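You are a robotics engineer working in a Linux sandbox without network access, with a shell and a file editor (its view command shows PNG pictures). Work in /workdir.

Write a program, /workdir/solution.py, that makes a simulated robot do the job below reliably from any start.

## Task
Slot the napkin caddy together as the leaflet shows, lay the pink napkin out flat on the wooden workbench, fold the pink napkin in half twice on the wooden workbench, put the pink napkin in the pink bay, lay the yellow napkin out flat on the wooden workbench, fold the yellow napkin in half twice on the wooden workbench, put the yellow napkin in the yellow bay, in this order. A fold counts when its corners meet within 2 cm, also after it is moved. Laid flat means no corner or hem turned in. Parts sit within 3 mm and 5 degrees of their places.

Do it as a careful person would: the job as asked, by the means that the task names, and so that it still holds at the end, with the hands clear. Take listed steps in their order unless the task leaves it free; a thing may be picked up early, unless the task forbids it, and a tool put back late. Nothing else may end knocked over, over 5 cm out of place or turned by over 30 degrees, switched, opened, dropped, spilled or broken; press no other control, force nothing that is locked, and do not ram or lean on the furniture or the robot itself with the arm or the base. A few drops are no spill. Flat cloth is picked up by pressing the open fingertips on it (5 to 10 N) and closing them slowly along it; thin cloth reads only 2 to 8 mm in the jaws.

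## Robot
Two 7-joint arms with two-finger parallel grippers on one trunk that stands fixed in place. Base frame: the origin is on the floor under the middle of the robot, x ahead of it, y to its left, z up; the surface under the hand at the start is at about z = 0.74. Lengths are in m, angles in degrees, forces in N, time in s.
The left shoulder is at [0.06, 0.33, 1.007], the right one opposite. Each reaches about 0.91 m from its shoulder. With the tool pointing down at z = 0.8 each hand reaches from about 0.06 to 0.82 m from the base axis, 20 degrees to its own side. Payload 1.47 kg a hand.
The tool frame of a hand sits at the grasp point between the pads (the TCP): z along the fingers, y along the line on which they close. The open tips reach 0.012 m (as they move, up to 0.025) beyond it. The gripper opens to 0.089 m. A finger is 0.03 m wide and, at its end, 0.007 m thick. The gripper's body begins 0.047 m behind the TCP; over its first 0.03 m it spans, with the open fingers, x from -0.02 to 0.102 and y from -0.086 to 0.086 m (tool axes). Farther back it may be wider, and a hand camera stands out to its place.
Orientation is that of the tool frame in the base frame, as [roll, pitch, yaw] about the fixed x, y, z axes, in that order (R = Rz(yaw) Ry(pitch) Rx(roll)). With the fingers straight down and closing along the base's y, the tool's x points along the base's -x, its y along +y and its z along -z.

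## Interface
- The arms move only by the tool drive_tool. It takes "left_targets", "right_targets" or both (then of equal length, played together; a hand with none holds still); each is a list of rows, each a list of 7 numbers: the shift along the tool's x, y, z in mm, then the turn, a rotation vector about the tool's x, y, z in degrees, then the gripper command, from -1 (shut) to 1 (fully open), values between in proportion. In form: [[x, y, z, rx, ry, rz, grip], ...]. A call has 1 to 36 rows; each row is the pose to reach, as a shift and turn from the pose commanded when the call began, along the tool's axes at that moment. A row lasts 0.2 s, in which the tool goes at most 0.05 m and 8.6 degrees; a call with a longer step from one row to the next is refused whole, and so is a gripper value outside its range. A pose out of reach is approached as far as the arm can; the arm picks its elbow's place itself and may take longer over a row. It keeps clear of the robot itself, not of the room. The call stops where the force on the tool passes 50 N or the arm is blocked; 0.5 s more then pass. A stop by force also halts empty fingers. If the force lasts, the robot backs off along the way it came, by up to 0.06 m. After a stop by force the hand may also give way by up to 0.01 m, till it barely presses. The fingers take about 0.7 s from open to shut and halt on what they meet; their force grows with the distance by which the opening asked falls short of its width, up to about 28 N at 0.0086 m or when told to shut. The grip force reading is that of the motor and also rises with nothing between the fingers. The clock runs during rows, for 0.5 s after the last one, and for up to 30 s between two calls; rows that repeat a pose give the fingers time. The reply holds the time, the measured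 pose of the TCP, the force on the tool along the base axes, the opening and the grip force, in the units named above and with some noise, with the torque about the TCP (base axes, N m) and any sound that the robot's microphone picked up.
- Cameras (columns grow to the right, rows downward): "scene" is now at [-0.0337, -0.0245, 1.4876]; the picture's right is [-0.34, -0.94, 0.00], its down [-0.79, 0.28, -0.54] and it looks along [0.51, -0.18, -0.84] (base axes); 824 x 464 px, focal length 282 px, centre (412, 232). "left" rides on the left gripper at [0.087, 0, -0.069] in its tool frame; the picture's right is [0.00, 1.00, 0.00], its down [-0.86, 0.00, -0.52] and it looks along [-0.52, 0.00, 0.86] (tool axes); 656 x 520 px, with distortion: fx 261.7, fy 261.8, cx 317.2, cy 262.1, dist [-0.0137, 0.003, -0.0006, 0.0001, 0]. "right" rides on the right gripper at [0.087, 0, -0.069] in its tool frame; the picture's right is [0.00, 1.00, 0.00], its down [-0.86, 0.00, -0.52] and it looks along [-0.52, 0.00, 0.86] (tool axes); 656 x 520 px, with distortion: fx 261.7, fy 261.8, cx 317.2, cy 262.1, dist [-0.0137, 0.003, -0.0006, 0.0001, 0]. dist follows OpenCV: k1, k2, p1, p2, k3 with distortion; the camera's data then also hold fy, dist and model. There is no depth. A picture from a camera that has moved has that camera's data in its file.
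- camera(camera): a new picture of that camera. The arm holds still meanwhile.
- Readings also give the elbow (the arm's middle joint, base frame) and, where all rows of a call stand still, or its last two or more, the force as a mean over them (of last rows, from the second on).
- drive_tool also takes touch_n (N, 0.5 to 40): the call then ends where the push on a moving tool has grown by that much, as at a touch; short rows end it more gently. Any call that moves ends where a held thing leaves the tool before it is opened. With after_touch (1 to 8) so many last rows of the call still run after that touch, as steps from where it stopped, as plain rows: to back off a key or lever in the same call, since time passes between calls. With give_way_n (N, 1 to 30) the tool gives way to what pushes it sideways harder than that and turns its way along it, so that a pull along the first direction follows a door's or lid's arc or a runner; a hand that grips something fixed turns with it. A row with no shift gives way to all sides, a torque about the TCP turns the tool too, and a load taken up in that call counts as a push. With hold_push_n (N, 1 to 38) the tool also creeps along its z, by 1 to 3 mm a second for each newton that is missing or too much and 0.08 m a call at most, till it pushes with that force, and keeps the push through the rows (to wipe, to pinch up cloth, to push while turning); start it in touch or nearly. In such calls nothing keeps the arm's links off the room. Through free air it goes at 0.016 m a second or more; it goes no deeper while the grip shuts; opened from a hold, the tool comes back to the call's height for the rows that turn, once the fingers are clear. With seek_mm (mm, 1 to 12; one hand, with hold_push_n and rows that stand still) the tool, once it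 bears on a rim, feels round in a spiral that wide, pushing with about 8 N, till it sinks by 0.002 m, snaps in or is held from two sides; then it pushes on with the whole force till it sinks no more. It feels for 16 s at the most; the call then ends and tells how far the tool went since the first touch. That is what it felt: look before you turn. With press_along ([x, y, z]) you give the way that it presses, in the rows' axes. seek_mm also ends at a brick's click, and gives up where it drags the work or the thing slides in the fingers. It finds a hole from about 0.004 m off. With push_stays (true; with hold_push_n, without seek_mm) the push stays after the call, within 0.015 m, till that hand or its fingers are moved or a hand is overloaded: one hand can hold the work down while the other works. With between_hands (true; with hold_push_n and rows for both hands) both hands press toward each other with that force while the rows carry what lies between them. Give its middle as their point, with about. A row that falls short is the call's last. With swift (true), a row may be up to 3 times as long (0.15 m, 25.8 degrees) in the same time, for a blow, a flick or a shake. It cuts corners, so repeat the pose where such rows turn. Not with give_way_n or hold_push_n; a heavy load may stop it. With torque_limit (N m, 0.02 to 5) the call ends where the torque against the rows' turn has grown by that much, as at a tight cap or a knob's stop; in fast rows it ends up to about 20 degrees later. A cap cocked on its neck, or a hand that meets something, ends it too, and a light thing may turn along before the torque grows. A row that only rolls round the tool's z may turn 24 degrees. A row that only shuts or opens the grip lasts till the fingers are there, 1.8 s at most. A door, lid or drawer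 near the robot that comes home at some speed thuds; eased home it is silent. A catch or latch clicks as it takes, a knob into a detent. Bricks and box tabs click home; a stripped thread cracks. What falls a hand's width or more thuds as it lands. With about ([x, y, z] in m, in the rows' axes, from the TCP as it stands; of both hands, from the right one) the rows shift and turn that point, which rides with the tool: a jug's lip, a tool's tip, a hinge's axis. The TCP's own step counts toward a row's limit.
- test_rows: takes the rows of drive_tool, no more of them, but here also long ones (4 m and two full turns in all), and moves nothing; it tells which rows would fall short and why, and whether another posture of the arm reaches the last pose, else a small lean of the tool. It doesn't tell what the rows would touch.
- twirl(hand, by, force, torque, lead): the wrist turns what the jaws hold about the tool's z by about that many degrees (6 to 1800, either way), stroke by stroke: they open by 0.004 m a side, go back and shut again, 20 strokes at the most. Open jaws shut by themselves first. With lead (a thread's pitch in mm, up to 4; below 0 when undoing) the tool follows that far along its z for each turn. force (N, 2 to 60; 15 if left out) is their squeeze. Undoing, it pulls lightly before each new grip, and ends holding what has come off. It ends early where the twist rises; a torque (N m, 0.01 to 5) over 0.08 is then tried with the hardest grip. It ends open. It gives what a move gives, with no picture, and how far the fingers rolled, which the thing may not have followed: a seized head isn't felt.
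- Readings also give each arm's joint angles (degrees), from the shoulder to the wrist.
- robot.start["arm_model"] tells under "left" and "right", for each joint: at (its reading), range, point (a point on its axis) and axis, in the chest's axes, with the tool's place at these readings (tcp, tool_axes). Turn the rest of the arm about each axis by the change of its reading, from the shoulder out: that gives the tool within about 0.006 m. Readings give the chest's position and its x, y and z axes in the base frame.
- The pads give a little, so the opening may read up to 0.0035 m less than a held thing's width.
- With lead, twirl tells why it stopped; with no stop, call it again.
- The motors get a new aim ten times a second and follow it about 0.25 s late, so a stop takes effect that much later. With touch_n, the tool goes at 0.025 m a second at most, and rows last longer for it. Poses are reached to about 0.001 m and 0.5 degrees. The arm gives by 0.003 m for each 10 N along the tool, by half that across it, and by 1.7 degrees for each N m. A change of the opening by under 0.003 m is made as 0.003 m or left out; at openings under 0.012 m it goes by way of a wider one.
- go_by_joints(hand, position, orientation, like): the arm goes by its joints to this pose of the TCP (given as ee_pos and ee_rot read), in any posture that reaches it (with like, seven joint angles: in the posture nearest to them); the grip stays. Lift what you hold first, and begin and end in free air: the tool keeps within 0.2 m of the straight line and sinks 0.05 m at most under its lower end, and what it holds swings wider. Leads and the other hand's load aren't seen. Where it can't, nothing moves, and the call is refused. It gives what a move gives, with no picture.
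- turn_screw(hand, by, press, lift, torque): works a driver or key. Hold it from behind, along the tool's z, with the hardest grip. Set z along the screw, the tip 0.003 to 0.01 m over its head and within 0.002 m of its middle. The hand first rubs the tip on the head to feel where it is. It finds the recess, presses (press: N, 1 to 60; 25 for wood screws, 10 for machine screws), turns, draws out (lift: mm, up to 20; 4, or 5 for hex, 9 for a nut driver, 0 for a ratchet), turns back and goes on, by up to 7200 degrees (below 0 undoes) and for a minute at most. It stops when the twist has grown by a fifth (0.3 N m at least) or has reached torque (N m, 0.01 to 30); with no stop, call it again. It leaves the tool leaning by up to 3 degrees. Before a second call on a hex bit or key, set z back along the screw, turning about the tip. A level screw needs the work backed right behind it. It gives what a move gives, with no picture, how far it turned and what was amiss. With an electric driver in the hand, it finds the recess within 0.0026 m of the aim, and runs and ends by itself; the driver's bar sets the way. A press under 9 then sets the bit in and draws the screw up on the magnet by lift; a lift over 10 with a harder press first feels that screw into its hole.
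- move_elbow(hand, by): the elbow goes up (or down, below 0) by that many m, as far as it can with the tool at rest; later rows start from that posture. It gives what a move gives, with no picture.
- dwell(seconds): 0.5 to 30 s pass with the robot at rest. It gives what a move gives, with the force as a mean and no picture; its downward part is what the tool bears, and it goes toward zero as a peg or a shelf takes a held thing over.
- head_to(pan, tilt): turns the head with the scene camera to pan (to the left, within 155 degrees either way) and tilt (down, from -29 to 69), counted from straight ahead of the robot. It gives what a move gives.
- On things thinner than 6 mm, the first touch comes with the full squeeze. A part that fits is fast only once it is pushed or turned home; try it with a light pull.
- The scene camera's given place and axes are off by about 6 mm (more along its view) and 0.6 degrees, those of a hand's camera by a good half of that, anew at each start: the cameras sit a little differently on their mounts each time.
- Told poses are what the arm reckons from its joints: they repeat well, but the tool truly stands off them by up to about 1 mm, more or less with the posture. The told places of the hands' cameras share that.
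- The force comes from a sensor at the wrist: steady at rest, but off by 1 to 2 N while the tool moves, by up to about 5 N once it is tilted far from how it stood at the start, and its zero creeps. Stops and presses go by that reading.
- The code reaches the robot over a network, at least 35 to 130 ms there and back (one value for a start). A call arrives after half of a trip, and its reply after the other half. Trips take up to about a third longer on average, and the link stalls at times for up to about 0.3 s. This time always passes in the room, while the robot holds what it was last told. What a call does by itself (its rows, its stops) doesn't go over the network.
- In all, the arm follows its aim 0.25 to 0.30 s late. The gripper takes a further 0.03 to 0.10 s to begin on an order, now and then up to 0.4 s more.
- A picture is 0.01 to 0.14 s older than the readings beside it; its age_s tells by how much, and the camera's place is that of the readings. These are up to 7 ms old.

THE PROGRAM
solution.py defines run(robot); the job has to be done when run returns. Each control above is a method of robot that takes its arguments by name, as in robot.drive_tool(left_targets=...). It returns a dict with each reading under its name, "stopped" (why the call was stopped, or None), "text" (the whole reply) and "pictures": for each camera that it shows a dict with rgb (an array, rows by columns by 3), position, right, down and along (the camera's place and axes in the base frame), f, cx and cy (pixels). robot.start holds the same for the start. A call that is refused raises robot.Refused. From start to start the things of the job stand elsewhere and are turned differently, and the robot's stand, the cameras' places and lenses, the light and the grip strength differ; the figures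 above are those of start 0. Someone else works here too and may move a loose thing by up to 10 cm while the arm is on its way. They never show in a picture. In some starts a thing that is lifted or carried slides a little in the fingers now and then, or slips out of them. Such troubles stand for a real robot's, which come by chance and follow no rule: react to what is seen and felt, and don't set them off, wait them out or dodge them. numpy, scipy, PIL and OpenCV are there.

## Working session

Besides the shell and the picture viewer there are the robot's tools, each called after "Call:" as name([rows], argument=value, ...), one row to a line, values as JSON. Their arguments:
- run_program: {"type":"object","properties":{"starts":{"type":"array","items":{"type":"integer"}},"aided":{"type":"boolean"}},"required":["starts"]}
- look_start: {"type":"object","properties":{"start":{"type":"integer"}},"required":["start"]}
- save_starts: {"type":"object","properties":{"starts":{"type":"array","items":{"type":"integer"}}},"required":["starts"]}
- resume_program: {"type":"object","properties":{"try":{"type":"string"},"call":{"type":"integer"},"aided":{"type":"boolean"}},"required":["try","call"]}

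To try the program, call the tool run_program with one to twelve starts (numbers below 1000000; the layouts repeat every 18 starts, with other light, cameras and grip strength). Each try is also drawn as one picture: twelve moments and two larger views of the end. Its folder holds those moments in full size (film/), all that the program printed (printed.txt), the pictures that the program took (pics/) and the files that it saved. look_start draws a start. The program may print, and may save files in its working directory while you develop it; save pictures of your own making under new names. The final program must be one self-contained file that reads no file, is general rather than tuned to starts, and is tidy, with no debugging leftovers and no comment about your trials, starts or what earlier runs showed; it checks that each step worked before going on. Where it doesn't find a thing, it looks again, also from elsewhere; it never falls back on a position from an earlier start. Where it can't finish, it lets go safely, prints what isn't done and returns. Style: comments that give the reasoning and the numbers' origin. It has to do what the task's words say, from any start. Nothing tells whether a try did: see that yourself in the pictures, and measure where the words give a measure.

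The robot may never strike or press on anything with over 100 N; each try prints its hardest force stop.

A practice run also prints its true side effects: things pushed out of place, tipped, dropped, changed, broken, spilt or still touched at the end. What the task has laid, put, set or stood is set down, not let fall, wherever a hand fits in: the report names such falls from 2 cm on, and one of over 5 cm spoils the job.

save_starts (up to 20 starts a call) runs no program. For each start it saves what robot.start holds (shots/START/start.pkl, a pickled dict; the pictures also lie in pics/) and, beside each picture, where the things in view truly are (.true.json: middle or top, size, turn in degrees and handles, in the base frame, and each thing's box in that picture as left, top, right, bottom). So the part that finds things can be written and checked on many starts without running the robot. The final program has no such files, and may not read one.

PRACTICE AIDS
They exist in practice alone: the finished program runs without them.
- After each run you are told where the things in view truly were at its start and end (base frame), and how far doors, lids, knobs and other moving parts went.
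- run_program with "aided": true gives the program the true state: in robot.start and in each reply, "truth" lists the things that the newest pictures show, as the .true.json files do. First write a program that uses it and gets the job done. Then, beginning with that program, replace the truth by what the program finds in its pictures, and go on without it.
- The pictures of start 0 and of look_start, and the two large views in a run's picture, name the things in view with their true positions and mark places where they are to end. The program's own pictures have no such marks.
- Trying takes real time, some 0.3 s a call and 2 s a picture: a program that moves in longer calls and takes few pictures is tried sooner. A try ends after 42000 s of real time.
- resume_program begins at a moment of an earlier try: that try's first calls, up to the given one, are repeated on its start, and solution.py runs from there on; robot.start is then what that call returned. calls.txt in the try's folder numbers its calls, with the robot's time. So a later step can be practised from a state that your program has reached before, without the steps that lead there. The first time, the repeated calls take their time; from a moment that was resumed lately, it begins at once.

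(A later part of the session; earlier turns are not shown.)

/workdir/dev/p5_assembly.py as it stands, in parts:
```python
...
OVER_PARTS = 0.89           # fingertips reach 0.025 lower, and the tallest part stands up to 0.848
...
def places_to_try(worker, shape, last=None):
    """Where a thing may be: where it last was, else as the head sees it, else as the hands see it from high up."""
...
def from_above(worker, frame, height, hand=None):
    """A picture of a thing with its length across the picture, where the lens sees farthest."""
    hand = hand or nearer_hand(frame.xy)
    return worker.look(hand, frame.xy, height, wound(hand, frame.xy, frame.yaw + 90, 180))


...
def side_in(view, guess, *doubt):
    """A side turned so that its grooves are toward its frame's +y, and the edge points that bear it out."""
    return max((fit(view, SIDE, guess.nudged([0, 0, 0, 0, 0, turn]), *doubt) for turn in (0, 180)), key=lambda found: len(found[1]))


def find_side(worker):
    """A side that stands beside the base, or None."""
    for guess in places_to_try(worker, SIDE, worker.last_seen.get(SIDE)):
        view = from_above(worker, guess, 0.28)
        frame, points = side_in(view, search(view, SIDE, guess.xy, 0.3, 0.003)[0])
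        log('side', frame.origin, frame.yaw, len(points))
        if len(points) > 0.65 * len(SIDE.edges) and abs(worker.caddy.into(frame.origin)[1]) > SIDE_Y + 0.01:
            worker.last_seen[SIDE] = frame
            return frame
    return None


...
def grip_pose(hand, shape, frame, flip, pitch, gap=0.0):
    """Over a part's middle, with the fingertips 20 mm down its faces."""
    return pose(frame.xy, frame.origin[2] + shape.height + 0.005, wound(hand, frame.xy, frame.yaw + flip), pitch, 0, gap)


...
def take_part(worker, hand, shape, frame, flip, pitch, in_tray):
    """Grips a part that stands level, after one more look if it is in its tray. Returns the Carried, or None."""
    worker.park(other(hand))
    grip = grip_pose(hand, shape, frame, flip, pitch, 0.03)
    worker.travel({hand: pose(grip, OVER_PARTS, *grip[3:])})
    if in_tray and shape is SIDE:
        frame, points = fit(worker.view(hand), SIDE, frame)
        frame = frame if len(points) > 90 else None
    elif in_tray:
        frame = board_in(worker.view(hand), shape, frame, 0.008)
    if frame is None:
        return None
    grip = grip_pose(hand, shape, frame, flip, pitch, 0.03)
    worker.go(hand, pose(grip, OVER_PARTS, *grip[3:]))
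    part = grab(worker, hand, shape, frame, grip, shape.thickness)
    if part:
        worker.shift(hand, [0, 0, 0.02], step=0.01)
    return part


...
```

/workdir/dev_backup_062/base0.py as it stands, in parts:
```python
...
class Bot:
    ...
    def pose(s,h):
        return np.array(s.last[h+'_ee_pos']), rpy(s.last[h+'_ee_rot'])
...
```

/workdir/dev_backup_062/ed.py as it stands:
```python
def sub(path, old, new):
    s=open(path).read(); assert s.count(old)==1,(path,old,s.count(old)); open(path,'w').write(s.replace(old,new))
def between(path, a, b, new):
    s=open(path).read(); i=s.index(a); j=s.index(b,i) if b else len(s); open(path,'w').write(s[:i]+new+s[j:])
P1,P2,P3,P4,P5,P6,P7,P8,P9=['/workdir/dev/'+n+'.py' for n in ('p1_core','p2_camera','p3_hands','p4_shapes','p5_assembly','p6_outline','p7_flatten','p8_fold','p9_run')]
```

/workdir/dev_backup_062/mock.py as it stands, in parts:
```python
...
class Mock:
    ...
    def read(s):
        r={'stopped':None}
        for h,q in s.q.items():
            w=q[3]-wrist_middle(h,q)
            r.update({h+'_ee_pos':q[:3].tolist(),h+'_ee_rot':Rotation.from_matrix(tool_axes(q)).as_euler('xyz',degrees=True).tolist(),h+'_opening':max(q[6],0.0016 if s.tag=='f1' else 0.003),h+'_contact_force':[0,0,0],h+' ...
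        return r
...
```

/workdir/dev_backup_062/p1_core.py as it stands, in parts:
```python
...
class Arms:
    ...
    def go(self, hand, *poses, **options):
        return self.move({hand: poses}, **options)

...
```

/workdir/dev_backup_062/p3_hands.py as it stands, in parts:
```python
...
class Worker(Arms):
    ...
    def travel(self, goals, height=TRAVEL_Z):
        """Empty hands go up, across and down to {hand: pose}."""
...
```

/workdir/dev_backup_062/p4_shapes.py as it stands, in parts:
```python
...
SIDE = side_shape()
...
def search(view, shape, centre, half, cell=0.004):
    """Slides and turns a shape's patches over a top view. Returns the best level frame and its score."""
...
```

```bash
cd /workdir; sed -n 260,500p dev/p5_assembly.py
```

```text
    ends = np.array([-1, 1])
    along, across = off[..., :1], np.abs(off[..., 1:2] + ends * off[..., 2:])
    return np.hypot(along, across) > 0.0008 if shape is SIDE else (ends * along > 0.0005) | (across > 0.0005)


def feel_in(part, seat):
    """Dips the part 2 mm into its joints, no more: on a rim it would tip in the pads. Force and torque tell
    which end is caught, that rules out guesses at the true seat, and the best one left is tried next."""
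    worker, hand = part.worker, part.hand
    rim = DOWEL_HEIGHT if part.shape is SIDE else SIDE.height
    along, across, _ = turn_z(seat[3]).T
    to_pose = np.zeros((3, 7))
    to_pose[0, :3], to_pose[1, :3], to_pose[2, 3] = along, across, np.degrees(1 / BAY_X)
    guesses = np.random.default_rng(0).normal(0, [0.0009, 0.0008, 0.0005], (1500, 3))
    odds, aim = np.ones(len(guesses)), np.zeros(3)
    for _ in range(8):
        above = seat + aim @ to_pose + pose((0, 0), rim + 0.011, 0, 0, 0, 0)
        worker.go(hand, pose(z=max(above[2], worker.aim[hand][2])), pose(above, KEEP, *above[3:]), above, above, above, step=0.03)
        force, torque = worker.force(hand), worker.torque(hand)
        for height in (0.008, 0.005, 0.002, 0, -0.0022):      # from high up, since it may have slid down in the pads
            worker.go(hand, pose(z=seat[2] + rim + height), pose(), pose(), pose())
            push = (worker.force(hand) - force)[2]
            if push > 1.3:              # three times the noise of a reading at rest
                break
        else:
            return True
        lever = -(worker.torque(hand) - torque) @ across / push
        off = worker.at(hand) - seat
        off = np.array([off[:3] @ along, off[:3] @ across, np.radians(off[3]) * BAY_X])
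        log('caught', (aim * 1000).round(2), (off * 1000).round(2), height, push, lever)
        odds *= np.where((caught_ends(part.shape, off - guesses) == [lever < 0.035, lever > -0.035]).all(1), 1, 0.05)
        aim = guesses[(~caught_ends(part.shape, guesses[:, None] - guesses).any(2) @ odds).argmax()]
    return False


def press_home(part, seat):
    """Down to the base and a firm push. True if the part got there, give or take a slide in the pads:
    with one end left on a rim, its middle would stop at least 12 mm high."""
    worker, hand = part.worker, part.hand
    worker.go(hand, pose(z=seat[2] - 0.004), step=0.004, touch_n=8)
    log('down', (worker.at(hand) - seat) * [1000, 1000, 1000, 1, 1, 1, 1])
    if worker.at(hand)[2] - seat[2] > 0.0105:
        return False
    worker.still({hand: [0] * 4}, hold_push_n=12, press_along=(tool_axes(seat).T @ [0, 0, -1]).tolist())
    return part.held()


def standing_pose(worker, hand, frame, tool):
    """The pose in which a hand that holds a part like that stands it on the bench, or None. The place
    in front of the boards' tray is in both hands' reach, and has room for a side if that stands aslant."""
    for yaw in sorted((120, -60), key=lambda yaw: abs(wrap(yaw - frame.yaw))):
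        q = pose_of(hand, tool.carried(frame, Frame.level((0.38, worker.caddy.xy[1] + 0.275), BENCH, yaw)))
        if all(reachable(hand, pose(q, z, *q[3:]), 0.02) for z in (q[2], TRAVEL_Z)):
            return q
    return None


def stand(part):
    """Stands a part down and lets go. The press turns it level if it hangs askew in the pads."""
    worker, hand = part.worker, part.hand
    goal = standing_pose(worker, hand, part.frame(), worker.tool(hand))
    goal = worker.at(hand) if goal is None else goal
    if part.held() and part.bring(pose(goal, TRAVEL_Z, *goal[3:]), TRAVEL_Z):
        worker.go(hand, pose(z=BENCH + part.shape.height - 0.005), step=0.005, touch_n=6)
    log('NOTE stood', part.held(), hand, part.frame().origin)
    worker.astray = part.frame()
    worker.still({hand: [0.03]})
    worker.go(hand, pose(z=max(TRAVEL_Z, worker.aim[hand][2])))


def by_faces(shape, frame, way, along=0.0):
    """The tool on a part's top, so far from its middle toward the camera's side, which is its way * x."""
    return Frame(frame.out([way * along, 0, shape.height + 0.005]), frame.axes * [way, -way, -1])


def by_edges(shape, frame, way, along):
    """The tool on a lying part's edges with the tips just below its underside, and the span that it takes.
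    On the divider one finger goes into the handle slot, which begins 64 mm up."""
    span = min(shape.height, 0.064)
    spot = [way * along, tip_reach(span) - shape.thickness / 2 - 0.001, span / 2]
    return Frame(frame.out(spot), frame.axes @ [[way, 0, 0], [0, 0, -1], [0, way, 0]]), span


def backed(hand, tool, mm, gap):
    return pose_of(hand, tool.nudged([0, 0, -mm, 0, 0, 0]), gap)


def set_level(worker, shape, frame, dice):
    """Moves a part that stands on a slope, or that no one grip can take to its seat, to the bench.
    Which grip is tried is left to chance, in case one is blocked."""
    options = []
    for hand, way, pitch in itertools.product(HANDS, (1, -1), (0, 15, 30)):
        tool = by_faces(shape, frame, way).nudged([0, 0, 0, 0, pitch, 0])
        q = pose_of(hand, tool)
        if reachable(hand, q) and standing_pose(worker, hand, frame, tool) is not None:
            options.append((abs(q[4]) + 15 * dice.random(), hand, tool))
    if not options:
        raise Failed("no hand reaches the " + shape.name + " where it fell")
    _, hand, tool = min(options)
    worker.park(other(hand))
    worker.travel({hand: backed(hand, tool, 60, 0.03)})
    part = grab(worker, hand, shape, frame, pose_of(hand, tool, 0.03), shape.thickness)
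    if part:
        stand(part)


def set_upright(worker, shape, frame, dice):
    """One hand picks a lying part up by its edges and holds it out at 45 degrees; the other takes it by its
    faces and stands it. The grips are 45 mm apart with the cameras outward, which keeps the grippers clear."""
    along = 0.01 if shape is DIVIDER else 0.0225        # the slot is straight for 26 mm each way
    # The lower finger needs the hand as upright as may be. The pads turn a part by themselves up to its diagonal.
    most = 0.6 * np.degrees(shape.thickness / shape.height)
    middle = frame.nudged([0, 0, 500 * shape.height, np.clip(np.degrees(frame.axes[2, 2]), -most, most), 0, 0])
    frame = middle.nudged([0, 0, -500 * shape.height, 0, 0, 0])
    options = []
    for giver, way in itertools.product(HANDS, (1, -1)):
        tool, span = by_edges(shape, frame, way, along)
        if reachable(giver, pose_of(giver, tool)):
            options.append((0.1 * dice.random() - reach_left(giver, pose_of(giver, tool)), giver, way, tool))
    if not options:
        raise Failed("no hand reaches the " + shape.name + " where it lies")
    _, giver, way, tool = min(options)
    meeting = Frame([0.45, 0, 0.95], turn_z(180 * (giver == "right"))).nudged([0, 0, 0, 45, 0, 0])
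    second = by_faces(shape, meeting, -way, 0.045 - along)
    taker, gap = other(giver), span + 0.016
    log('NOTE upright', giver, way)
    worker.park(taker)
    worker.travel({giver: backed(giver, tool, 50, gap)})
    part = grab(worker, giver, shape, frame, pose_of(giver, tool, gap), span)
    if part is None:
        return
    worker.shift(giver, 0.02 * frame.axes[:, 1], step=0.01)
    passed = None
    if part.held() and part.bring(part.pose_for(meeting), TRAVEL_Z):
        worker.travel({taker: backed(taker, second, 130, 0.03)})
        worker.go(taker, backed(taker, second, 45, 0.03))
        passed = grab(worker, taker, shape, meeting, pose_of(taker, second, 0.03), shape.thickness)
        log('NOTE passed', bool(worker.picture('scene')) and bool(passed), part.held(), 'v%d' % DBG['n'])
    if not passed and part.held():          # it is laid back
        worker.park(taker)
        part.bring(backed(giver, tool, 30, 0), TRAVEL_Z)
        worker.go(giver, pose_of(giver, tool), step=0.005, touch_n=5)
    worker.astray = part.frame()
    worker.still({giver: [gap]})
    worker.go(giver, backed(giver, worker.tool(giver), 80, gap))
    worker.park(giver)
    if passed:
        stand(passed)


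def check_top(worker, hand, shape, place):
    """Presses on a part's top with the shut fingertips: that seats it and measures its height. True if it is home."""
    touching = BASE_Z + shape.height + TIP_REACH
    worker.go(hand, pose(z=touching + 0.02))
    upright = pose(place.xy, touching + 0.012, worker.aim[hand][3], 0, 0, 0.03)
    if not reachable(hand, upright):
        worker.park(hand)
        hand = other(hand)
        upright[3] = wound(hand, place.xy, place.yaw, 180)
    worker.travel({hand: upright})
    worker.still({hand: [0]})
    for force in (10, 25):
        worker.go(hand, pose(z=touching - 0.008), step=0.004, touch_n=force)
        proud = worker.at(hand)[2] - touching
        log('top', proud * 1000)
        if proud < 0.002:
            break
    worker.go(hand, pose(z=OVER_PARTS + 0.01))
    return abs(proud) < 0.003


def fit_part(worker, shape, source, in_tray, place, hand, flip, pitch):
    """Takes a part and seats it at a place. Returns whether it is home."""
    log('GRIP', shape.name, hand, flip, pitch)
    part = take_part(worker, hand, shape, source, flip, pitch, in_tray)
    if part is None:
        return False
    for _ in range(2):
        if not sight(part, place):
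            break
        seat = part.pose_for(place(worker.caddy))
        if feel_in(part, seat) and press_home(part, seat):
            worker.still({hand: [0.03]})
            worker.astray = place(worker.caddy)
            return check_top(worker, hand, shape, worker.astray)
    stand(part)
    return False


def fit_all(worker, shape, spots, spacing):
    """Seats the parts of one kind, which stand so far apart in their tray, at spots (x, y, yaws) of the base.
    One that went astray is fitted first, since it may be in the way of its twin."""
    def at(x, y, yaw):
        return lambda base: base.nudged([1000 * x, 1000 * y, 0, 0, 0, yaw])

    dice = np.random.default_rng(0)
    seated, twins, seen = [], [], []
    for _ in range(12):
        unlikely = [(place(worker.caddy), 1) for place in seated] + [(twin, 0.35) for twin in twins if not seated]
        blocked = len(spots) > 1 and len(seen) > 2 and lies(seen[-1]) and lies(seen[-2])       # maybe by the twin
        source = not blocked and worker.astray and find_stray(worker, shape, worker.astray, unlikely)
        in_tray = not source and (find_side(worker) if shape is SIDE else find_board(worker, shape))
        if in_tray:
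            source, twins = in_tray, [in_tray.nudged([0, 1000 * spacing * k, 0, 0, 0, 0]) for k in (1, -1) if len(spots) > 1]
        for near in seen[-2:] + [worker.caddy]:
            source = source or find_stray(worker, shape, near, unlikely)
        if not source:
            raise Failed("the " + shape.name + " was not found")
        seen.append(source)
        worker.astray = None if in_tray else source
        places = {at(x, y, yaw): (x, y, yaws) for x, y, yaws in spots for yaw in yaws}
        grip = choose_grip(worker.caddy, shape, source, places)
        if lies(source):
            set_upright(worker, shape, source, dice)
        elif grip is None or abs(source.axes[2, 0]) > 0.06:         # 3.5 degrees: more than a slope is misread by
            set_level(worker, shape, source, dice)
        elif fit_part(worker, shape, source, bool(in_tray), *grip):
            spots.remove(places[grip[0]])
            seated.append(grip[0])
            worker.astray = None
            if not spots:
                return
            continue
        find_caddy(worker)
    raise Failed("the " + shape.name + " could not be fitted")


def assemble(worker):
    """The leaflet's order: both sides with their grooves inward, both end boards, then the divider."""
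    calibrate_cameras(worker)
    fit_all(worker, SIDE, [(0, -SIDE_Y, [0]), (0, SIDE_Y, [180])], 0.05)
    fit_all(worker, END_BOARD, [(END_X, 0, [90, -90]), (-END_X, 0, [90, -90])], BOARD_PITCH)
    fit_all(worker, DIVIDER, [(0, 0, [90, -90])], BOARD_PITCH)
```

```bash
cd /workdir; sed -n '/c92\]/,/c121\]/p' runs/062_start1/log.txt | cut -c1-220 | head -60; sed -n 100,122p runs/062_start1/calls.txt | cut -c1-250
```

```text
[  377  157.6 c92]     r[0.4772, -0.2902, 0.8365][-180.0, 0.0, -2.0] F[-0.49, -0.55, 0.04] o0.0000 j7=8 
[  377  157.6 c92] NOTE DROP side right t 0.44 [ 0.482 -0.351] False
[  377  157.6 c92] NOTE stood False right [ 0.4771 -0.2908  0.7996]
[  379  158.6 c93]     r[0.4772, -0.2902, 0.8365][-180.0, 0.0, -2.0] F[-0.5, -0.54, 0.04] o0.0300 j7=8 
[  381  159.8 c94]     r[0.4772, -0.2898, 0.9303][-180.0, -0.1, -2.0] F[-0.5, -0.6, 0.2] o0.0300 j7=7 
[  386  162.9 c95]    {'hand': 'right', 'position': [0.4727468942079645, -0.35871080727903576, 0.9531977238019026], 'orientation': [-179.99999999999997, -12.999999999999993, 90.05153087808954], 'like': [np.float64(-3.979
[  388  164.6 c96]     r[0.4731, -0.3586, 0.9536][179.9, -13.1, 90.1] F[-0.3, -0.6, 0.0] o0.0883 j7=-108 
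[  389  164.6 c97]    pic v019 right
[  392  166.4 c98]     r[0.5215, -0.4334, 0.9563][180.0, -29.9, 87.8] F[-0.13, -0.82, 0.14] o0.0883 j7=-124 
[  393  166.4 c99]    pic v020 right
[  396  168.3 c100]     r[0.4742, -0.3601, 0.9735][179.9, -13.1, 87.8] F[-0.6, -0.31, -0.09] o0.0883 j7=-105 
[  397  168.3 c101]    pic v021 right
[  399  170.1 c102]     r[0.4271, -0.2807, 0.9968][-179.8, 4.0, 87.7] F[-0.69, -0.31, 0.08] o0.0883 j7=-82 
[  400  170.1 c103]    pic v022 right
[  404  170.1 c103] NOTE stray side v22 0.94 [ 0.4869 -0.3501  0.7642] [177.3  -1.5   0. ] [([0.473, -0.378, 0.764], -90.0, 0), ([0.484, -0.351, 0.764], 87.0, 0)]
[  404  170.1 c103] GRIP side right 0 0
[  412  176.8 c104]    {'hand': 'right', 'position': [0.48370672718082375, -0.3499687512200638, 0.93], 'orientation': [180.0, 0.0, -2.46072579416031], 'like': [np.float64(-2.698279594939857), 20, 0, 100, 0, 70, np.float6
[  415  178.6 c105]     r[0.4832, -0.3497, 0.8901][179.9, -0.1, -2.4] F[-0.2, -0.6, 0.1] o0.0300 j7=-0 
[  416  179.5 c106]     r[0.4842, -0.35, 0.8904][179.9, -0.1, -2.4] F[-0.3, -0.6, 0.0] o0.0300 j7=-0 
[  424  184.0 c107]    {'touch_n': 8} r[0.4837, -0.3498, 0.8043][179.8, -0.1, -2.5] F[-1.3, -0.5, 1.7] o0.0300 j7=0 stopped in row 11 (right hand): the force on the tool changed by as much as was asked; the commanded pos
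[  427  184.8 c108]     r[0.4837, -0.3499, 0.8043][179.8, -0.1, -2.5] F[-0.89, -0.56, 1.39] o0.0300 j7=0 
[  430  186.1 c109]     r[0.4832, -0.3498, 0.8896][-179.7, -0.1, -2.5] F[-0.3, -0.6, -0.5] o0.0300 j7=-1 
[  432  187.1 c110]     r[0.4842, -0.3498, 0.9294][-179.7, 0.2, -2.5] F[-0.3, -0.6, -0.2] o0.0300 j7=-1 
[  436  190.1 c111]    {'hand': 'right', 'position': [0.47241971025778845, -0.35892300136875943, 0.9531977238019026], 'orientation': [-179.99999999999997, -12.999999999999993, 89.95440911858347], 'like': [np.float64(-4.0
[  439  191.7 c112]     r[0.4725, -0.3589, 0.9532][180.0, -13.0, 90.0] F[-0.11, -0.62, -0.03] o0.0883 j7=-108 
[  440  191.7 c113]    pic v023 right
[  449  197.5 c114]    {'hand': 'right', 'position': [0.4397999178087389, -0.20710768718337583, 0.9567442471388737], 'orientation': [-180.0, -29.999999999999993, -92.46072579416031], 'like': [np.float64(17.93008683736353
[  452  198.8 c115]     r[0.4398, -0.2068, 0.9566][-179.7, -30.0, -92.5] F[-0.21, -0.55, -0.23] o0.0883 j7=133 
[  453  198.8 c116]    pic v024 right
[  456  200.6 c117]     r[0.4867, -0.2813, 0.9733][180.0, -13.0, -92.7] F[0.05, -0.61, -0.23] o0.0883 j7=110 
[  457  200.6 c118]    pic v025 right
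[  460  202.4 c119]     r[0.5334, -0.3612, 0.9973][-180.0, 3.8, -92.5] F[0.09, -0.83, -0.03] o0.0883 j7=85 
[  462  202.4 c120]    pic v026 right
[  467  202.4 c120] NOTE stray side v26 0.94 [ 0.4868 -0.3502  0.7639] [177.5  -1.3   0. ] [([0.473, -0.378, 0.764], -90.0, 0), ([0.484, -0.351, 0.764], 87.0, 0)]
[  467  202.4 c120] GRIP side right 0 0
[  477  209.5 c121]    {'hand': 'right', 'position': [0.4834099178279924, -0.3501487330037419, 0.93], 'orientation': [180.0, 0.0, -2.4707295280719657], 'like': [np.float64(-2.724468858977301), 20, 0, 100, 0, 70, np.float
100 168.3 s drive_tool
101 168.4 s camera
102 170.1 s drive_tool
103 170.2 s camera
104 176.8 s go_by_joints
105 178.6 s drive_tool
106 179.5 s drive_tool
107 184.0 s drive_tool
108 184.8 s drive_tool
109 186.1 s drive_tool
110 187.1 s drive_tool
111 190.1 s go_by_joints
112 191.7 s drive_tool
113 191.9 s camera
114 197.5 s go_by_joints
115 198.8 s drive_tool
116 198.9 s camera
117 200.6 s drive_tool
118 200.7 s camera
119 202.4 s drive_tool
120 202.5 s camera
121 209.5 s go_by_joints
122 211.3 s drive_tool
```

```bash
cd /workdir; grep -n -i -E 'force|stop' runs/062_start5/log.txt | cut -c1-200 | head -30; sed -n '/c86\]/,/c134\]/p' runs/062_start5/log.txt | cut -c1-200 | head -70; cat dev/dbg.py
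```

```text
80:[  291  125.6 c73]    {'touch_n': 8} r[0.4614, -0.4104, 0.7833][-164.0, 1.5, -177.7] F[1.4, 0.9, -0.3] o0.0484 j7=165 stopped in row 6 (right hand): the force on the tool changed by as much as was 
98:[  351  157.1 c89]    {'touch_n': 8} r[0.4703, -0.4109, 0.7846][-165.7, -1.5, -178.0] F[1.2, 1.4, 0.6] o0.0484 j7=160 stopped in row 6 (right hand): the force on the tool changed by as much as was 
152:[  554  262.6 c136]    {'touch_n': 8} r[0.4699, -0.4112, 0.7852][-166.3, -1.6, -178.0] F[0.2, 1.9, 0.8] o0.0484 j7=160 stopped in row 6 (right hand): the force on the tool changed by as much as wa
206:[  763  366.4 c183]    {'touch_n': 8} r[0.4688, -0.4105, 0.7844][-165.8, -1.2, -178.1] F[0.1, 1.7, 0.8] o0.0484 j7=160 stopped in row 6 (right hand): the force on the tool changed by as much as wa
260:[  978  471.3 c230]    {'touch_n': 8} r[0.4694, -0.4102, 0.7843][-166.1, -1.6, -178.1] F[0.2, 1.5, 0.5] o0.0484 j7=161 stopped in row 5 (right hand): the force on the tool changed by as much as wa
314:[ 1187  575.0 c277]    {'touch_n': 8} r[0.5061, -0.4093, 0.785][166.4, -1.6, 2.0] F[0.2, 1.5, 0.4] o0.0484 j7=14 stopped in row 6 (right hand): the force on the tool changed by as much as was aske
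368:[ 1399  676.5 c324]    {'touch_n': 8} r[0.4605, -0.4104, 0.7848][-166.7, 1.5, -178.2] F[0.8, 1.5, -0.9] o0.0484 j7=165 stopped in row 6 (right hand): the force on the tool passed its limit at 50 N
422:[ 1624  779.2 c371]    {'touch_n': 8} r[0.461, -0.4112, 0.7854][-167.7, 1.7, -178.3] F[1.1, 2.5, 0.8] o0.0489 j7=164 stopped in row 6 (right hand): the force on the tool changed by as much as was 
[  330  146.1 c86]    pic v023 right
[  334  146.1 c86] NOTE stray side v23 0.96 [ 0.4915 -0.4177  0.7534] [ 2.   1.6 62.8] [([0.487, -0.417, 0.753], -88.0, 62), ([0.485, -0.452, 0.762], 92.0, 0)]
[  334  146.1 c86] NOTE upright right -1
[  343  153.0 c87]    {'hand': 'right', 'position': [0.47019199734936457, -0.4016985528285056, 0.93], 'orientation': [-165.71442995608396, -1.5719142205382008, -177.979844934284], 'like': [np.float64(
[  346  154.6 c88]     r[0.4703, -0.4024, 0.8199][-165.8, -1.6, -178.0] F[1.2, 1.0, -0.7] o0.0484 j7=170 
[  351  157.1 c89]    {'touch_n': 8} r[0.4703, -0.4109, 0.7846][-165.7, -1.5, -178.0] F[1.2, 1.4, 0.6] o0.0484 j7=160 stopped in row 6 (right hand): the force on the tool changed by as much as was ask
[  353  157.9 c90]     r[0.4702, -0.4109, 0.7846][-165.8, -1.5, -178.0] F[1.58, 1.48, 0.55] o0.0484 j7=160 
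[  355  158.7 c91]     r[0.469, -0.4019, 0.8189][-165.9, -1.4, -178.0] F[1.1, 1.1, -0.8] o0.0484 j7=159 
[  357  159.9 c92]     r[0.4698, -0.4013, 0.9304][-165.8, -1.3, -178.0] F[1.3, 0.9, -0.7] o0.0484 j7=155 
[  366  165.9 c93]    {'hand': 'right', 'position': [0.47325894804943175, -0.3597505073120849, 0.9531977238019026], 'orientation': [180.0, -13.000000000000005, 90.02197725926936], 'like': [np.float64(
[  368  167.2 c94]     r[0.4735, -0.3596, 0.9531][-179.8, -12.9, 90.0] F[-0.01, 1.2, -0.43] o0.0884 j7=-108 
[  369  167.2 c95]    pic v024 right
[  375  172.0 c96]    {'hand': 'right', 'position': [0.4846125987696301, -0.4317589624839445, 0.9331977238019025], 'orientation': [180.0, -12.999999999999993, -87.98342938214977], 'like': [np.float64(
[  377  173.2 c97]     r[0.4853, -0.4318, 0.9333][179.9, -13.2, -87.7] F[1.03, 1.25, -0.44] o0.0884 j7=89 
[  378  173.2 c98]    pic v025 right
[  380  173.2 c98] side [ 0.4783 -0.4268  0.746 ] -178.0188169991291 92
[  389  180.2 c99]    {'hand': 'right', 'position': [0.27, -0.55, 1.0], 'orientation': [180.0, 0.0, 70.00000000000003], 'like': [np.float64(-46.332219853869645), 20, 0, 100, 0, 70, np.float64(-116.332
[  391  181.5 c100]     r[0.2702, -0.5502, 1.0005][180.0, 0.1, 70.0] F[0.4, 1.2, -0.6] o0.0884 j7=-115 
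[  392  181.5 c101]    pic v026 scene
[  403  188.2 c102]    {'hand': 'right', 'position': [0.4837914457607814, -0.3807619740064748, 0.9331977238019026], 'orientation': [180.0, -13.000000000000005, -89.00000000000001], 'like': [np.float64
[  404  189.4 c103]     r[0.4836, -0.381, 0.9332][179.8, -13.1, -88.8] F[1.11, 1.04, -0.73] o0.0884 j7=97 
[  405  189.4 c104]    pic v027 right
[  407  189.4 c104] side [ 0.4781 -0.4245  0.746 ] -178.04610318331203 90
[  414  194.3 c105]    {'hand': 'right', 'position': [0.43075142711341124, -0.30000000000000004, 1.0731977238019024], 'orientation': [180.0, -13.000000000000005, 3.81666561775622e-14], 'like': [np.flo
[  416  195.6 c106]     r[0.4312, -0.3001, 1.0728][179.9, -12.9, -0.1] F[0.4, 1.5, -0.5] o0.0884 j7=6 
[  418  195.6 c107]    pic v028 right
[  426  199.9 c108]    {'hand': 'right', 'position': [0.49558325965889166, -0.3387936114729799, 0.9331977238019026], 'orientation': [180.0, -12.999999999999993, -88.00000000000001], 'like': [np.float6
[  428  201.1 c109]     r[0.496, -0.339, 0.9335][-179.9, -12.8, -88.0] F[1.03, 0.85, -0.29] o0.0884 j7=101 
[  429  201.1 c110]    pic v029 right
[  431  201.1 c110] side [ 0.4977 -0.4217  0.746 ] -178.12826260950405 91
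[  441  208.0 c111]    {'hand': 'right', 'position': [0.27, -0.55, 1.0], 'orientation': [180.0, 0.0, 70.00000000000003], 'like': [np.float64(-46.332219853869645), 20, 0, 100, 0, 70, np.float64(-116.33
[  443  209.2 c112]     r[0.2702, -0.5499, 0.9996][-179.9, -0.2, 70.0] F[0.63, 0.73, -0.59] o0.0884 j7=-115 
[  449  212.8 c113]    {'hand': 'left', 'position': [0.43075142711341124, 0.10000000000000002, 1.0731977238019024], 'orientation': [180.0, -13.000000000000005, -1.2722218725854067e-14], 'like': [np.fl
[  451  214.0 c114]     l[0.4305, 0.1004, 1.073][-179.9, -13.0, 0.1] F[0.17, 0.1, -0.19] o0.0889 j7=38 
[  452  214.0 c115]    pic v030 left
[  462  219.4 c116]    {'hand': 'left', 'position': [0.27, 0.47, 1.0], 'orientation': [180.0, 0.0, -70.00000000000003], 'like': [np.float64(-33.69006752597978), 20, 0, 100, 0, 70, np.float64(-103.6900
[  464  220.6 c117]     l[0.27, 0.47, 0.9999][-179.8, 0.1, -70.0] F[0.06, 0.13, -0.09] o0.0889 j7=-103 
[  471  225.7 c118]    {'hand': 'right', 'position': [0.355964589195854, -0.31501493883996046, 0.9331977238019026], 'orientation': [180.0, -12.999999999999993, -85.0], 'like': [np.float64(2.8984826345
[  473  226.9 c119]     r[0.3566, -0.3149, 0.9333][179.9, -12.9, -84.9] F[0.8, 1.1, -0.9] o0.0884 j7=105 
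[  474  226.9 c120]    pic v031 right
[  477  226.9 c120] side [ 0.4451 -0.4157  0.746 ] 177.46213897348156 24
[  487  233.0 c121]    {'hand': 'right', 'position': [0.38075142711341126, -0.6500000000000001, 1.0731977238019024], 'orientation': [180.0, -13.000000000000005, 6.361109362927034e-14], 'like': [np.flo
[  489  234.2 c122]     r[0.3806, -0.65, 1.0736][180.0, -12.9, 0.0] F[0.6, 1.4, -0.7] o0.0884 j7=-52 
[  491  234.2 c123]    pic v032 right
[  500  239.1 c124]    {'hand': 'right', 'position': [0.26628269615962297, -1.0304230854849379, 0.9331977238019026], 'orientation': [180.0, -12.999999999999993, -88.00000000000001], 'like': [np.float6
[  503  241.1 c125]     r[0.2666, -1.0307, 0.9328][179.9, -13.0, -87.8] F[1.2, 1.1, -0.6] o0.0884 j7=15 
[  505  241.1 c126]    pic v033 right
[  507  241.1 c126] side [ 0.13   -1.1335  0.746 ] -179.78516790966006 35
[  516  246.3 c127]    {'hand': 'right', 'position': [0.4287420224170087, -0.2935184945318289, 0.9567442471388738], 'orientation': [180.0, -30.000000000000004, -87.71855632778612], 'like': [np.float64
[  518  247.6 c128]     r[0.4289, -0.2934, 0.9569][179.9, -29.9, -87.5] F[1.85, 1.19, -0.72] o0.0884 j7=124 
[  520  247.6 c129]    pic v034 right
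[  522  249.3 c130]     r[0.4816, -0.3632, 0.9736][-179.9, -13.2, -87.7] F[1.61, 1.0, -0.37] o0.0884 j7=101 
[  524  249.3 c131]    pic v035 right
[  526  251.1 c132]     r[0.5354, -0.4389, 0.9973][-179.7, 4.0, -87.5] F[0.98, 1.3, -0.32] o0.0884 j7=69 
[  527  251.1 c133]    pic v036 right
[  532  251.1 c133] NOTE stray side v36 0.95 [ 0.4914 -0.4176  0.7533] [ 1.9  1.7 63.7] [([0.487, -0.417, 0.753], -88.0, 62), ([0.485, -0.452, 0.762], 92.0, 0)]
[  532  251.1 c133] NOTE upright right -1
[  544  258.5 c134]    {'hand': 'right', 'position': [0.47034864127522796, -0.40253730961498546, 0.93], 'orientation': [-166.60127560103538, -1.6893207731911688, -178.1117116121198], 'like': [np.float

# ---- development only ----
import pickle, time, json
np.set_printoptions(precision=4, suppress=True, linewidth=200)
_LOG = open('log.txt', 'a')
_T0 = time.time()
DBG = {'n': 0, 'truth': None, 'sim': 0, 'calls': 0, 'all': {}}
def log(*a):
    print('[%5.0f %6.1f c%d]' % (time.time() - _T0, DBG['sim'], DBG['calls']), *a, file=_LOG); _LOG.flush()
def TR(name):
    return (TRS(name) or [None])[0]
def TRS(name):
    return DBG['all'].get(name, [])
def _note(tr):
    DBG['truth'] = tr
    for n in {t['name'] for t in tr or []}: DBG['all'][n] = [t for t in tr if t['name'] == n]
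class Spy:
    def __init__(s, r):
        s._r = r; s.start = r.start; s.Refused = r.Refused; _note(r.start.get('truth')); s.last = r.start
    def __getattr__(s, name):
        f = getattr(s._r, name)
        def g(**kw):
            if name == 'camera' and DBG['sim'] > DBG.get('limit', 1e9): raise Failed('dev time limit')
            out = f(**kw); DBG['calls'] += 1
            if 'truth' in out: _note(out['truth'])
            if 'time_s' in out: DBG['sim'] = out['time_s']; s.last = out
            if name == 'camera':
                DBG['n'] += 1
                p = dict(out['pictures'][kw['camera']]); rgb = p.pop('rgb')
                nm = 'v%03d' % DBG['n']
                cv2.imwrite(nm + '.png', rgb[:, :, ::-1])
                pickle.dump({'cam': p, 'name': kw['camera'], 'truth': out.get('truth'), 'state': {k: v for k, v in s.last.items() if k not in ('pictures', 'truth', 'text')}}, open(nm + '.pkl', 'wb'))
                log('   pic', nm, kw['camera'])
            elif name in ('drive_tool', 'go_by_joints'):
                hs = [h for h in HANDS if h + '_targets' in kw or kw.get('hand') == h]
                log('  ', {k: v for k, v in kw.items() if 'targets' not in k} or '', *['%s%s%s F%s o%.4f j7=%.0f' % (h[0], out[h + '_ee_pos'], out[h + '_ee_rot'], out.get(h + '_mean force', out[h + '_contact_force']), out[h + '_opening'], out[h + '_joint angles'][6]) for h in hs], out['stopped'] or '', *[l for l in out['text'].split('\n') if ':' not in l or 'sound' in l or 'short' in l])
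            return out
        return g
def state(colour, tag=''):
    T = TR(colour + ' napkin'); fresh = any(t['name'] == colour + ' napkin' for t in DBG['truth'] or [])
    if T:
        c = np.array(T['own_corners']); d = [int(1000 * np.linalg.norm(c[i] - c[j])) for i, j in ((0, 1), (1, 2), (2, 3), (3, 0), (0, 2), (1, 3))]
        if tag == 'FLAT':
            far = np.argsort(-c[:, 0]); o = sorted(far[:2], key=lambda i: -c[i, 1]) + sorted(far[2:], key=lambda i: -c[i, 1])
            DBG['order'] = [o[3], o[1], o[0], o[2]]; DBG['colour'] = colour
        log('STATE', tag, 'open', T['lies_open'], 'top', T['top_z'], 'd', d, c.tolist(), '' if fresh else 'STALE')
def peek(worker, tag, hand):
    if DBG['truth'] is None: return
    for cam in (hand, 'scene', other(hand)):
        worker.picture(cam)
        T = [t for t in DBG['truth'] or [] if t['name'] == DBG['colour'] + ' napkin']
        if T: break
    else: return log('TP', tag, 'unseen')
    c = np.array(T[0]['own_corners'])[DBG['order']]; f = lambda v: ','.join('%d' % round(x * 1000) for x in v)
    d = worker.tool(hand).into(c); sp = max(np.linalg.norm(a - b) for a in c for b in c)
    log('TP', tag, 'v%d' % DBG['n'], hand, 'D', f(d[0]), 'BAC', *[f(x - d[0]) for x in d[1:]], 'sp %.0f' % (sp * 1000))
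_run = run
def run(robot):
    DBG['salt'] = int(abs(robot.start['left_ee_pos'][0]) * 1e4 + robot.start['pictures']['scene']['rgb'][::7, ::7].sum())
    _run(Spy(robot))
```

```bash
cd /workdir; cat > /tmp/e.py <<'EOF'
exec(open('/workdir/dev/ed.py').read())
sub(P5, '''def find_side(worker):
    """A side that stands beside the base, or None."""
    for guess in places_to_try(worker, SIDE, worker.last_seen.get(SIDE)):
        view = from_above(worker, guess, 0.28)
        frame, points = side_in(view, search(view, SIDE, guess.xy, 0.3, 0.003)[0])
''', '''def find_side(worker, twins):
    """A side that stands beside the base, or None. The places next to its twin's are tried as well."""
    for guess in places_to_try(worker, SIDE, worker.last_seen.get(SIDE)):
        view = from_above(worker, guess, 0.28)
        guesses = [search(view, SIDE, guess.xy, 0.3, 0.003)[0], *twins]
        frame, points = max((side_in(view, guess) for guess in guesses), key=lambda found: len(found[1]))
''')
sub(P5, "(find_side(worker) if shape", "(find_side(worker, twins) if shape")
sub(P5, '''    grip = grip_pose(hand, shape, frame, flip, pitch, 0.03)
    worker.travel({hand: pose(grip, OVER_PARTS, *grip[3:])})
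''', '''    gap = 0.03 if in_tray else shape.thickness + 0.007          # a stray part may stand close to another
    grip = grip_pose(hand, shape, frame, flip, pitch, gap)
    worker.travel({hand: pose(grip, OVER_PARTS, *grip[3:])})
''')
sub(P5, '''    grip = grip_pose(hand, shape, frame, flip, pitch, 0.03)
    worker.go(hand, pose(grip, OVER_PARTS, *grip[3:]))
''', '''    grip = grip_pose(hand, shape, frame, flip, pitch, gap)
    worker.go(hand, pose(grip, OVER_PARTS, *grip[3:]))
''')
EOF
python3 /tmp/e.py; grep -n "thickness" dev/p4_shapes.py | head; cat dev/loc3.py; python3 dev/loc3.py 'runs/062*' | tail -40
```

```text
44:    def __init__(self, name, colour, length, thickness, arch, edges, patches, top):
46:        self.colour, self.length, self.thickness, self.arch, self.height = colour, length, thickness, arch, arch(0)
exec(open('/workdir/dev/lib.py').read())
for r in sorted(glob.glob(sys.argv[1])):
    last=None
    for l in open(r+'/log.txt'):
        if 'NOTE stood' in l: near=[float(v) for v in re.search(r'\[([^\]]*)\]\s*$',l).group(1).split()]; last=None
        if 'NOTE stray' in l and last is None:
            last=1; name=re.search(r'stray (.*) v\d',l).group(1); n=int(re.search(r' v(\d+)',l).group(1)); T=eval(l[l.index('[(['):])
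            shape={'side':SIDE,'divider':DIVIDER,'end board':END_BOARD}[name]
            pre=[t for k in range(n-5,n-2) for t in cview(r,k)['truth'] or [] if t['name']=='caddy '+name and k==n-4]
            k=min(range(len(T)),key=lambda i:np.linalg.norm(np.array(T[i][0][:2])-near[:2])+any(np.allclose(T[i][0],p['centre'],atol=0.003) for p in pre))
            views=[cview(r,m)['view'] for m in range(n-2,n+1)]; yaw=heading(views[0].frame.axes[:,0])+90
            unl=[(Frame.level(x[0][:2],TRAY_Z,x[1]+90*(shape is SIDE)),1 if x[0][2]>0.763 else 0.35) for i,x in enumerate(T) if i!=k]
            f,s=stray_in(views,shape,Frame.level(near[:2],0.75,yaw),unl); c=f.out([0,0,shape.height/2])
            print(r[-11:],n,name,'s %.2f'%s,'err',((T[k][0]-c)@f.axes*1000).round(),Rotation.from_matrix(f.axes).as_euler('ZYX',degrees=True).round(1),T[k][1:],flush=True)
/062_start1 22 side s 0.37 err [-177.  -11.   46.] [ 90.3 -12.6   0. ] (87.0, 0)
062_start14 22 side s 0.43 err [ -14.  -70. -157.] [ 89.1   0.6 118.3] (-89.0, 0)
062_start14 36 end board s 0.54 err [ 11. 303.  16.] [-11.9  16.2  -0. ] (-102.0, 2)
062_start14 44 divider s 0.23 err [81. 88. 14.] [-6.4  3.3 -0. ] (-94.0, 15)
062_start14 48 divider s 0.20 err [-41.  66.  -9.] [ 62.2 -12.   -0. ] (-60.0, 0)
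/062_start3 22 side s 0.34 err [-167.   84. -130.] [88.4  0.3 59.1] (92.0, 101)
/062_start3 27 side s 0.34 err [  67.  -98. -184.] [  8.7  -9.7 117.6] (30.0, 0)
/062_start3 41 end board s 0.63 err [ 28.  36. 267.] [178.8  -4.6  91.6] (-91.0, 90)
/062_start3 46 end board s 0.41 err [131.  66. 142.] [-177.9    1.7  103.7] (-60.0, 0)
/062_start3 54 divider s 0.37 err [-37.   4. -42.] [ 1.  -1.2 73.9] (-97.0, 92)
/062_start3 59 divider s 0.22 err [-46.  71.  -6.] [ 58.2 -12.    0. ] (-60.0, 0)
/062_start3 65 divider s 0.22 err [-101.   -9.  -18.] [ 62.3 -15.8   0. ] (-60.0, 0)
/062_start3 71 divider s 0.22 err [-53. -62.  -7.] [  2.9 -13.    0. ] (-60.0, 0)
/062_start5 19 side s 0.46 err [41. 10. -6.] [-88.8  -8.7  -0. ] (-88.0, 61)
/062_start7 19 side s 0.52 err [ 46. -76. 127.] [-92.4  -3.3  61.4] (-81.0, 90)
/062_start7 24 side s 0.37 err [-42. 156. -16.] [ 17.  -17.6   0. ] (30.0, 180)
/062_start7 36 end board s 0.61 err [-37. -44. 270.] [-170.8    0.7   78.7] (-93.0, 91)
/062_start7 41 end board s 0.43 err [ 12.  55. 144.] [-176.2    4.    99. ] (120.0, 0)
/062_start7 54 divider s 0.27 err [-38.  36.  52.] [-26.9   9.3 103. ] (-84.0, 0)
/062_start9 19 side s 0.44 err [-199.  -56.   97.] [91.7 -1.6 57.7] (-87.0, 90)
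/062_start9 24 side s 0.35 err [-88. 182.  -5.] [ 23.7 -21.1   0. ] (-150.0, 0)
/062_start9 41 end board s 0.63 err [ 20.  -4. 140.] [174.7 -11.1  74.6] (-87.0, 12)
/062_start9 45 end board s 0.47 err [ 34. 143. -34.] [ 54.6 -13.5   0. ] (-60.0, 0)
/062_start9 53 divider s 0.37 err [ 37.   2. -42.] [173.5   0.1 103.4] (-90.0, 91)
/062_start9 58 divider s 0.20 err [-43.  67. -10.] [ 60.9 -14.    0. ] (120.0, 0)
```

```bash
cd /workdir; cat dev/p6_outline.py
```

```text
NAPKIN = 0.2555             # side of a napkin, measured on one lying flat
DOT_PITCH = 0.00884         # its dots form a square lattice that runs along the diagonals


def fit_line(points):
    """Middle, direction (first to last point) and scatter of a run of points."""
    middle = points.mean(0)
    _, spread, axes = np.linalg.svd(points - middle, full_matrices=False)
    along = axes[0] * np.sign(axes[0] @ (points[-1] - points[0]) or 1.0)
    return middle, along, spread[1] / np.sqrt(len(points))


def crossing(point_a, along_a, point_b, along_b):
    return point_a + along_a * np.linalg.lstsq(np.column_stack([along_a, -along_b]), point_b - point_a, rcond=None)[0][0]


def paleness(rgb):
    """Peaks on the white dots of either napkin, whatever the shade."""
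    red, green = hues(rgb, 0.6)
    return -np.abs(red - green)


class Outline:
    """A napkin's silhouette on a top view: points 1 mm apart, anticlockwise from above."""

    def __init__(self, top, mask):
        self.top, self.mask = top, mask
        contour = max(cv2.findContours(mask.astype(np.uint8), cv2.RETR_EXTERNAL, cv2.CHAIN_APPROX_NONE)[0], key=len)
        points = top.place(ndimage.gaussian_filter1d(contour[:, 0, ::-1].astype(float), 1.2, axis=0, mode="wrap"))
        following = np.roll(points, -1, 0)
        area = np.sum(points[:, 0] * following[:, 1] - points[:, 1] * following[:, 0]) / 2
        points = points if area > 0 else points[::-1]
        loop = np.vstack([points, points[:1]])
        run = np.concatenate([[0], np.cumsum(np.linalg.norm(np.diff(loop, axis=0), axis=1))])
        self.points = np.column_stack([np.interp(np.arange(0, run[-1], 0.001), run, c) for c in loop.T])
        self.area = mask.sum() * top.cell ** 2
        self.middle = top.grid[mask].mean(0)
        self.dots = paleness(top.rgb)
        self.whole = not (ndimage.binary_dilation(mask, iterations=3) & ~top.seen).any()

    def run(self, start, stop):
        return self.points[np.arange(start, stop, 1 if stop > start else -1) % len(self.points)]

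    def hem(self, index, reach=14):
        """The point of the outline at an index, and the outward normal there."""
        middle, along, _ = fit_line(self.run(index - reach, index + reach + 1))
        return middle, np.array([along[1], -along[0]])

    def leaves(self, start, out):
        """Where a straight way from inside leaves the cloth."""
        way = start + np.arange(0, 0.25, 0.001)[:, None] * out
        return way[(self.top.sample(self.mask, way) > 0.5).argmin()]

    def touches(self, outline, within=0.015):
        return outline is not None and cKDTree(self.points).query(outline.points)[0].min() < within

    def rectangle(self):
        """The rectangle that the outline follows, with each side on the median of its stretch of
        outline. Returns its corners, anticlockwise, and how far each is from the cloth."""
        corners = cv2.boxPoints(cv2.minAreaRect(self.points.astype(np.float32) * 1000)).astype(float) / 1000
        corners = corners[np.argsort([heading(c - self.middle) for c in corners])]
        sides = []
        for a, b in zip(corners, np.roll(corners, -1, 0)):
            along, length = unit(b - a), np.linalg.norm(b - a)
            offset = self.points - a
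            run, depth = offset @ along, offset @ [-along[1], along[0]]
            near = (np.abs(run / length - 0.5) < 0.38) & (depth < 0.03)
            if near.sum() < 20:
                sides.append((a, along))
                continue
            line = cv2.fitLine(self.points[near].astype(np.float32) * 1000, cv2.DIST_L1, 0, 0.01, 0.001).ravel()
            sides.append((line[2:] / 1000, line[:2]))
        corners = np.array([crossing(*sides[k - 1], *sides[k]) for k in range(4)])
        return corners, cKDTree(self.points).query(corners)[0]

    def lattice(self, place, radius=0.011):
        """Direction (mod 90 degrees) and clearness of the dot lattice round a place."""
        offset = self.top.grid - place
        near = self.mask & (np.abs(offset).max(2) < 2.5 * radius)
        near &= ndimage.binary_erosion(self.mask, iterations=2)
        if near.sum() < 100:
            return 0.0, 0.0
        offset = offset[near]
        weight = np.exp(-(offset ** 2).sum(1) / (2 * radius ** 2))
        dots = self.dots[near] - np.average(self.dots[near], weights=weight)
        angles = np.arange(0, 180, 3.0)
        along = offset @ direction(angles)
        # A raised patch looks coarser and a sloping one finer, so three pitches are tried.
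        waves = np.max([np.abs((weight * dots) @ np.exp(2j * np.pi * along / (DOT_PITCH * k))) for k in (0.88, 1.0, 1.12)], 0)
        both = np.sqrt(waves[:30] * waves[30:]) / np.sqrt(weight.sum() * (weight * dots ** 2).sum())
        return angles[both.argmax()], both.max()

    def corners(self):
        """Every sharp bend of the outline, with how much it looks like a corner of the cloth itself."""
        back, ahead = np.roll(self.points, 25, 0) - self.points, np.roll(self.points, -25, 0) - self.points
        opening = np.degrees(np.arctan2(ahead[:, 0] * back[:, 1] - ahead[:, 1] * back[:, 0], (back * ahead).sum(1))) % 360
        smooth = ndimage.gaussian_filter1d(opening, 3, mode="wrap")
        found = []
        for index in np.flatnonzero((smooth == ndimage.minimum_filter1d(smooth, 41, mode="wrap")) & (smooth < 135)):
            first, second = fit_line(self.run(index - 10, index - 42)), fit_line(self.run(index + 10, index + 42))
            out = -unit(first[1] + second[1])
            near = self.run(index - 12, index + 13)
            index += int((near @ out).argmax()) - 12
            tip = self.points[index % len(self.points)]
            angle = np.degrees(np.arccos(np.clip(first[1] @ second[1], -1, 1)))
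            rows, clear = self.lattice(tip - 0.024 * out)
            skew = [abs(wrap(heading(leg[1]) - rows - 45, 90)) for leg in (first, second)]
            found.append(dict(index=index % len(self.points), tip=tip, out=out, angle=angle, skew=skew, clear=clear,
                              blunt=(crossing(*first[:2], *second[:2]) - tip) @ out, rough=max(first[2], second[2])))
        return found


def napkin_outline(view, colour, centre, half, z, allowed=None, cell=0.001, least=0.005):
    """The largest patch of a napkin's colour, with its white dots filled in; None if there is none."""
    top = TopView(view, centre, half, z, cell)
    mask = colour_masks(top.rgb, top.wood)[colour] & top.seen
    if allowed is not None:
        mask &= allowed(top)
    mask = mask.astype(np.uint8)
    mask = cv2.morphologyEx(mask, cv2.MORPH_CLOSE, cv2.getStructuringElement(cv2.MORPH_ELLIPSE, (7, 7)))
    mask = cv2.morphologyEx(mask, cv2.MORPH_OPEN, np.ones((3, 3), np.uint8))
    labels, count = ndimage.label(mask)
    if count == 0:
        return None
    sizes = np.bincount(labels.ravel())[1:]
    if sizes.max() < least / top.cell ** 2:
        return None
    return Outline(top, ndimage.binary_fill_holes(labels == sizes.argmax() + 1))


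class Rectangle:
    """A flat or folded napkin: its middle, its size along its axes, and their yaw nearest to a guess."""

    def __init__(self, outline, yaw):
        corners, self.gaps = outline.rectangle()
        sides = np.roll(corners, -1, 0) - corners
        turns = np.array([wrap(heading(side) - yaw, 90) for side in sides])
        self.yaw = yaw + np.average(turns, weights=np.linalg.norm(sides, axis=1))
        self.ahead, self.left = direction(self.yaw), direction(self.yaw + 90)
        self.middle = corners.mean(0)
        axes = np.column_stack([self.ahead, self.left])
        self.size = 2 * np.abs((corners - self.middle) @ axes).mean(0)
        self.points = (outline.points - self.middle) @ axes
        # Where the cloth reaches farthest along the diagonals: far left, far right, near left, near right.
        self.tips = self.points[(self.points @ [[1, 1, -1, -1], [1, -1, 1, -1]]).argmax(0)]
        beyond = (np.abs(self.points) - self.size / 2).max(1)
        self.bulge, self.dent = beyond.max(), -beyond.min()
        log('RECT', self.middle, round(self.yaw, 1), (self.size * 1000).round(1), (self.gaps * 1000).round(1), round(self.bulge * 1000, 1), round(self.dent * 1000, 1), 'spans', (1000 * np.array([self.end_spans(0), self.end_spans(1)])).round().ravel(), 'far', round(1000 * np.linalg.norm(self.tips[0] - self.tips[1]), 1))

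    def span(self, axis, aside):
        """The cloth's extent along an axis, so far beside the middle."""
        band = self.points[np.abs(self.points[:, 1 - axis] - aside) < 0.008, axis]
        return np.median(band[band > 0]) - np.median(band[band < 0]) if (band > 0).any() and (band < 0).any() else 0.0

    def end_spans(self, axis):
        """The extent along an axis close to either side, where the corners show in it."""
        return np.array([self.span(axis, side * (self.size[1 - axis] / 2 - 0.02)) for side in (1, -1)])

    def fits(self, size, under, over, rough):
        """True if no side is more than under or over a size, and the outline strays by no more than rough."""
        off = self.size - size
        return (off + under).min() > 0 and off.max() < over and max(self.gaps.max(), self.bulge, self.dent) < rough


def bench_edge(top, outward):
    """The edge of the bench's top that faces along a base axis, as a point and its outward normal, or None.
    Red less blue is over twice as high on the wood as on the floor, also where the wood is overexposed."""
    masks = colour_masks(top.rgb, top.wood)
    warmth = ndimage.gaussian_filter(top.rgb[..., 0].astype(float) - top.rgb[..., 2], 1)
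    labels, count = ndimage.label(top.seen & (warmth > 0.58 * np.median(warmth[masks["wood"] & top.seen])))
    if count == 0:
        return None
    bench = labels == np.bincount(labels.ravel())[1:].argmax() + 1
    depth = np.where(bench, top.grid @ outward, -np.inf)
    last = bench & (depth == depth.max(np.abs(outward).argmax(), keepdims=True))
    hidden = ndimage.binary_opening(masks["pink"] | masks["yellow"]) | ~top.seen
    points = top.grid[last & ~ndimage.binary_dilation(hidden, iterations=4, border_value=1)]
    inliers = points
    for tolerance in (0.01, 0.004, 0.002):
        if len(inliers) < 50:
            return None
        line = cv2.fitLine(inliers.astype(np.float32) * 1000, cv2.DIST_L1, 0, 0.01, 0.001).ravel().astype(float)
        point, normal = line[2:] / 1000, np.array([line[1], -line[0]])
        inliers = points[np.abs((points - point) @ normal) < tolerance]
    normal *= np.sign(normal @ outward)
    return (point + top.cell / 2 * normal, normal) if normal @ outward > 0.95 and len(inliers) > len(points) / 2 else None
```

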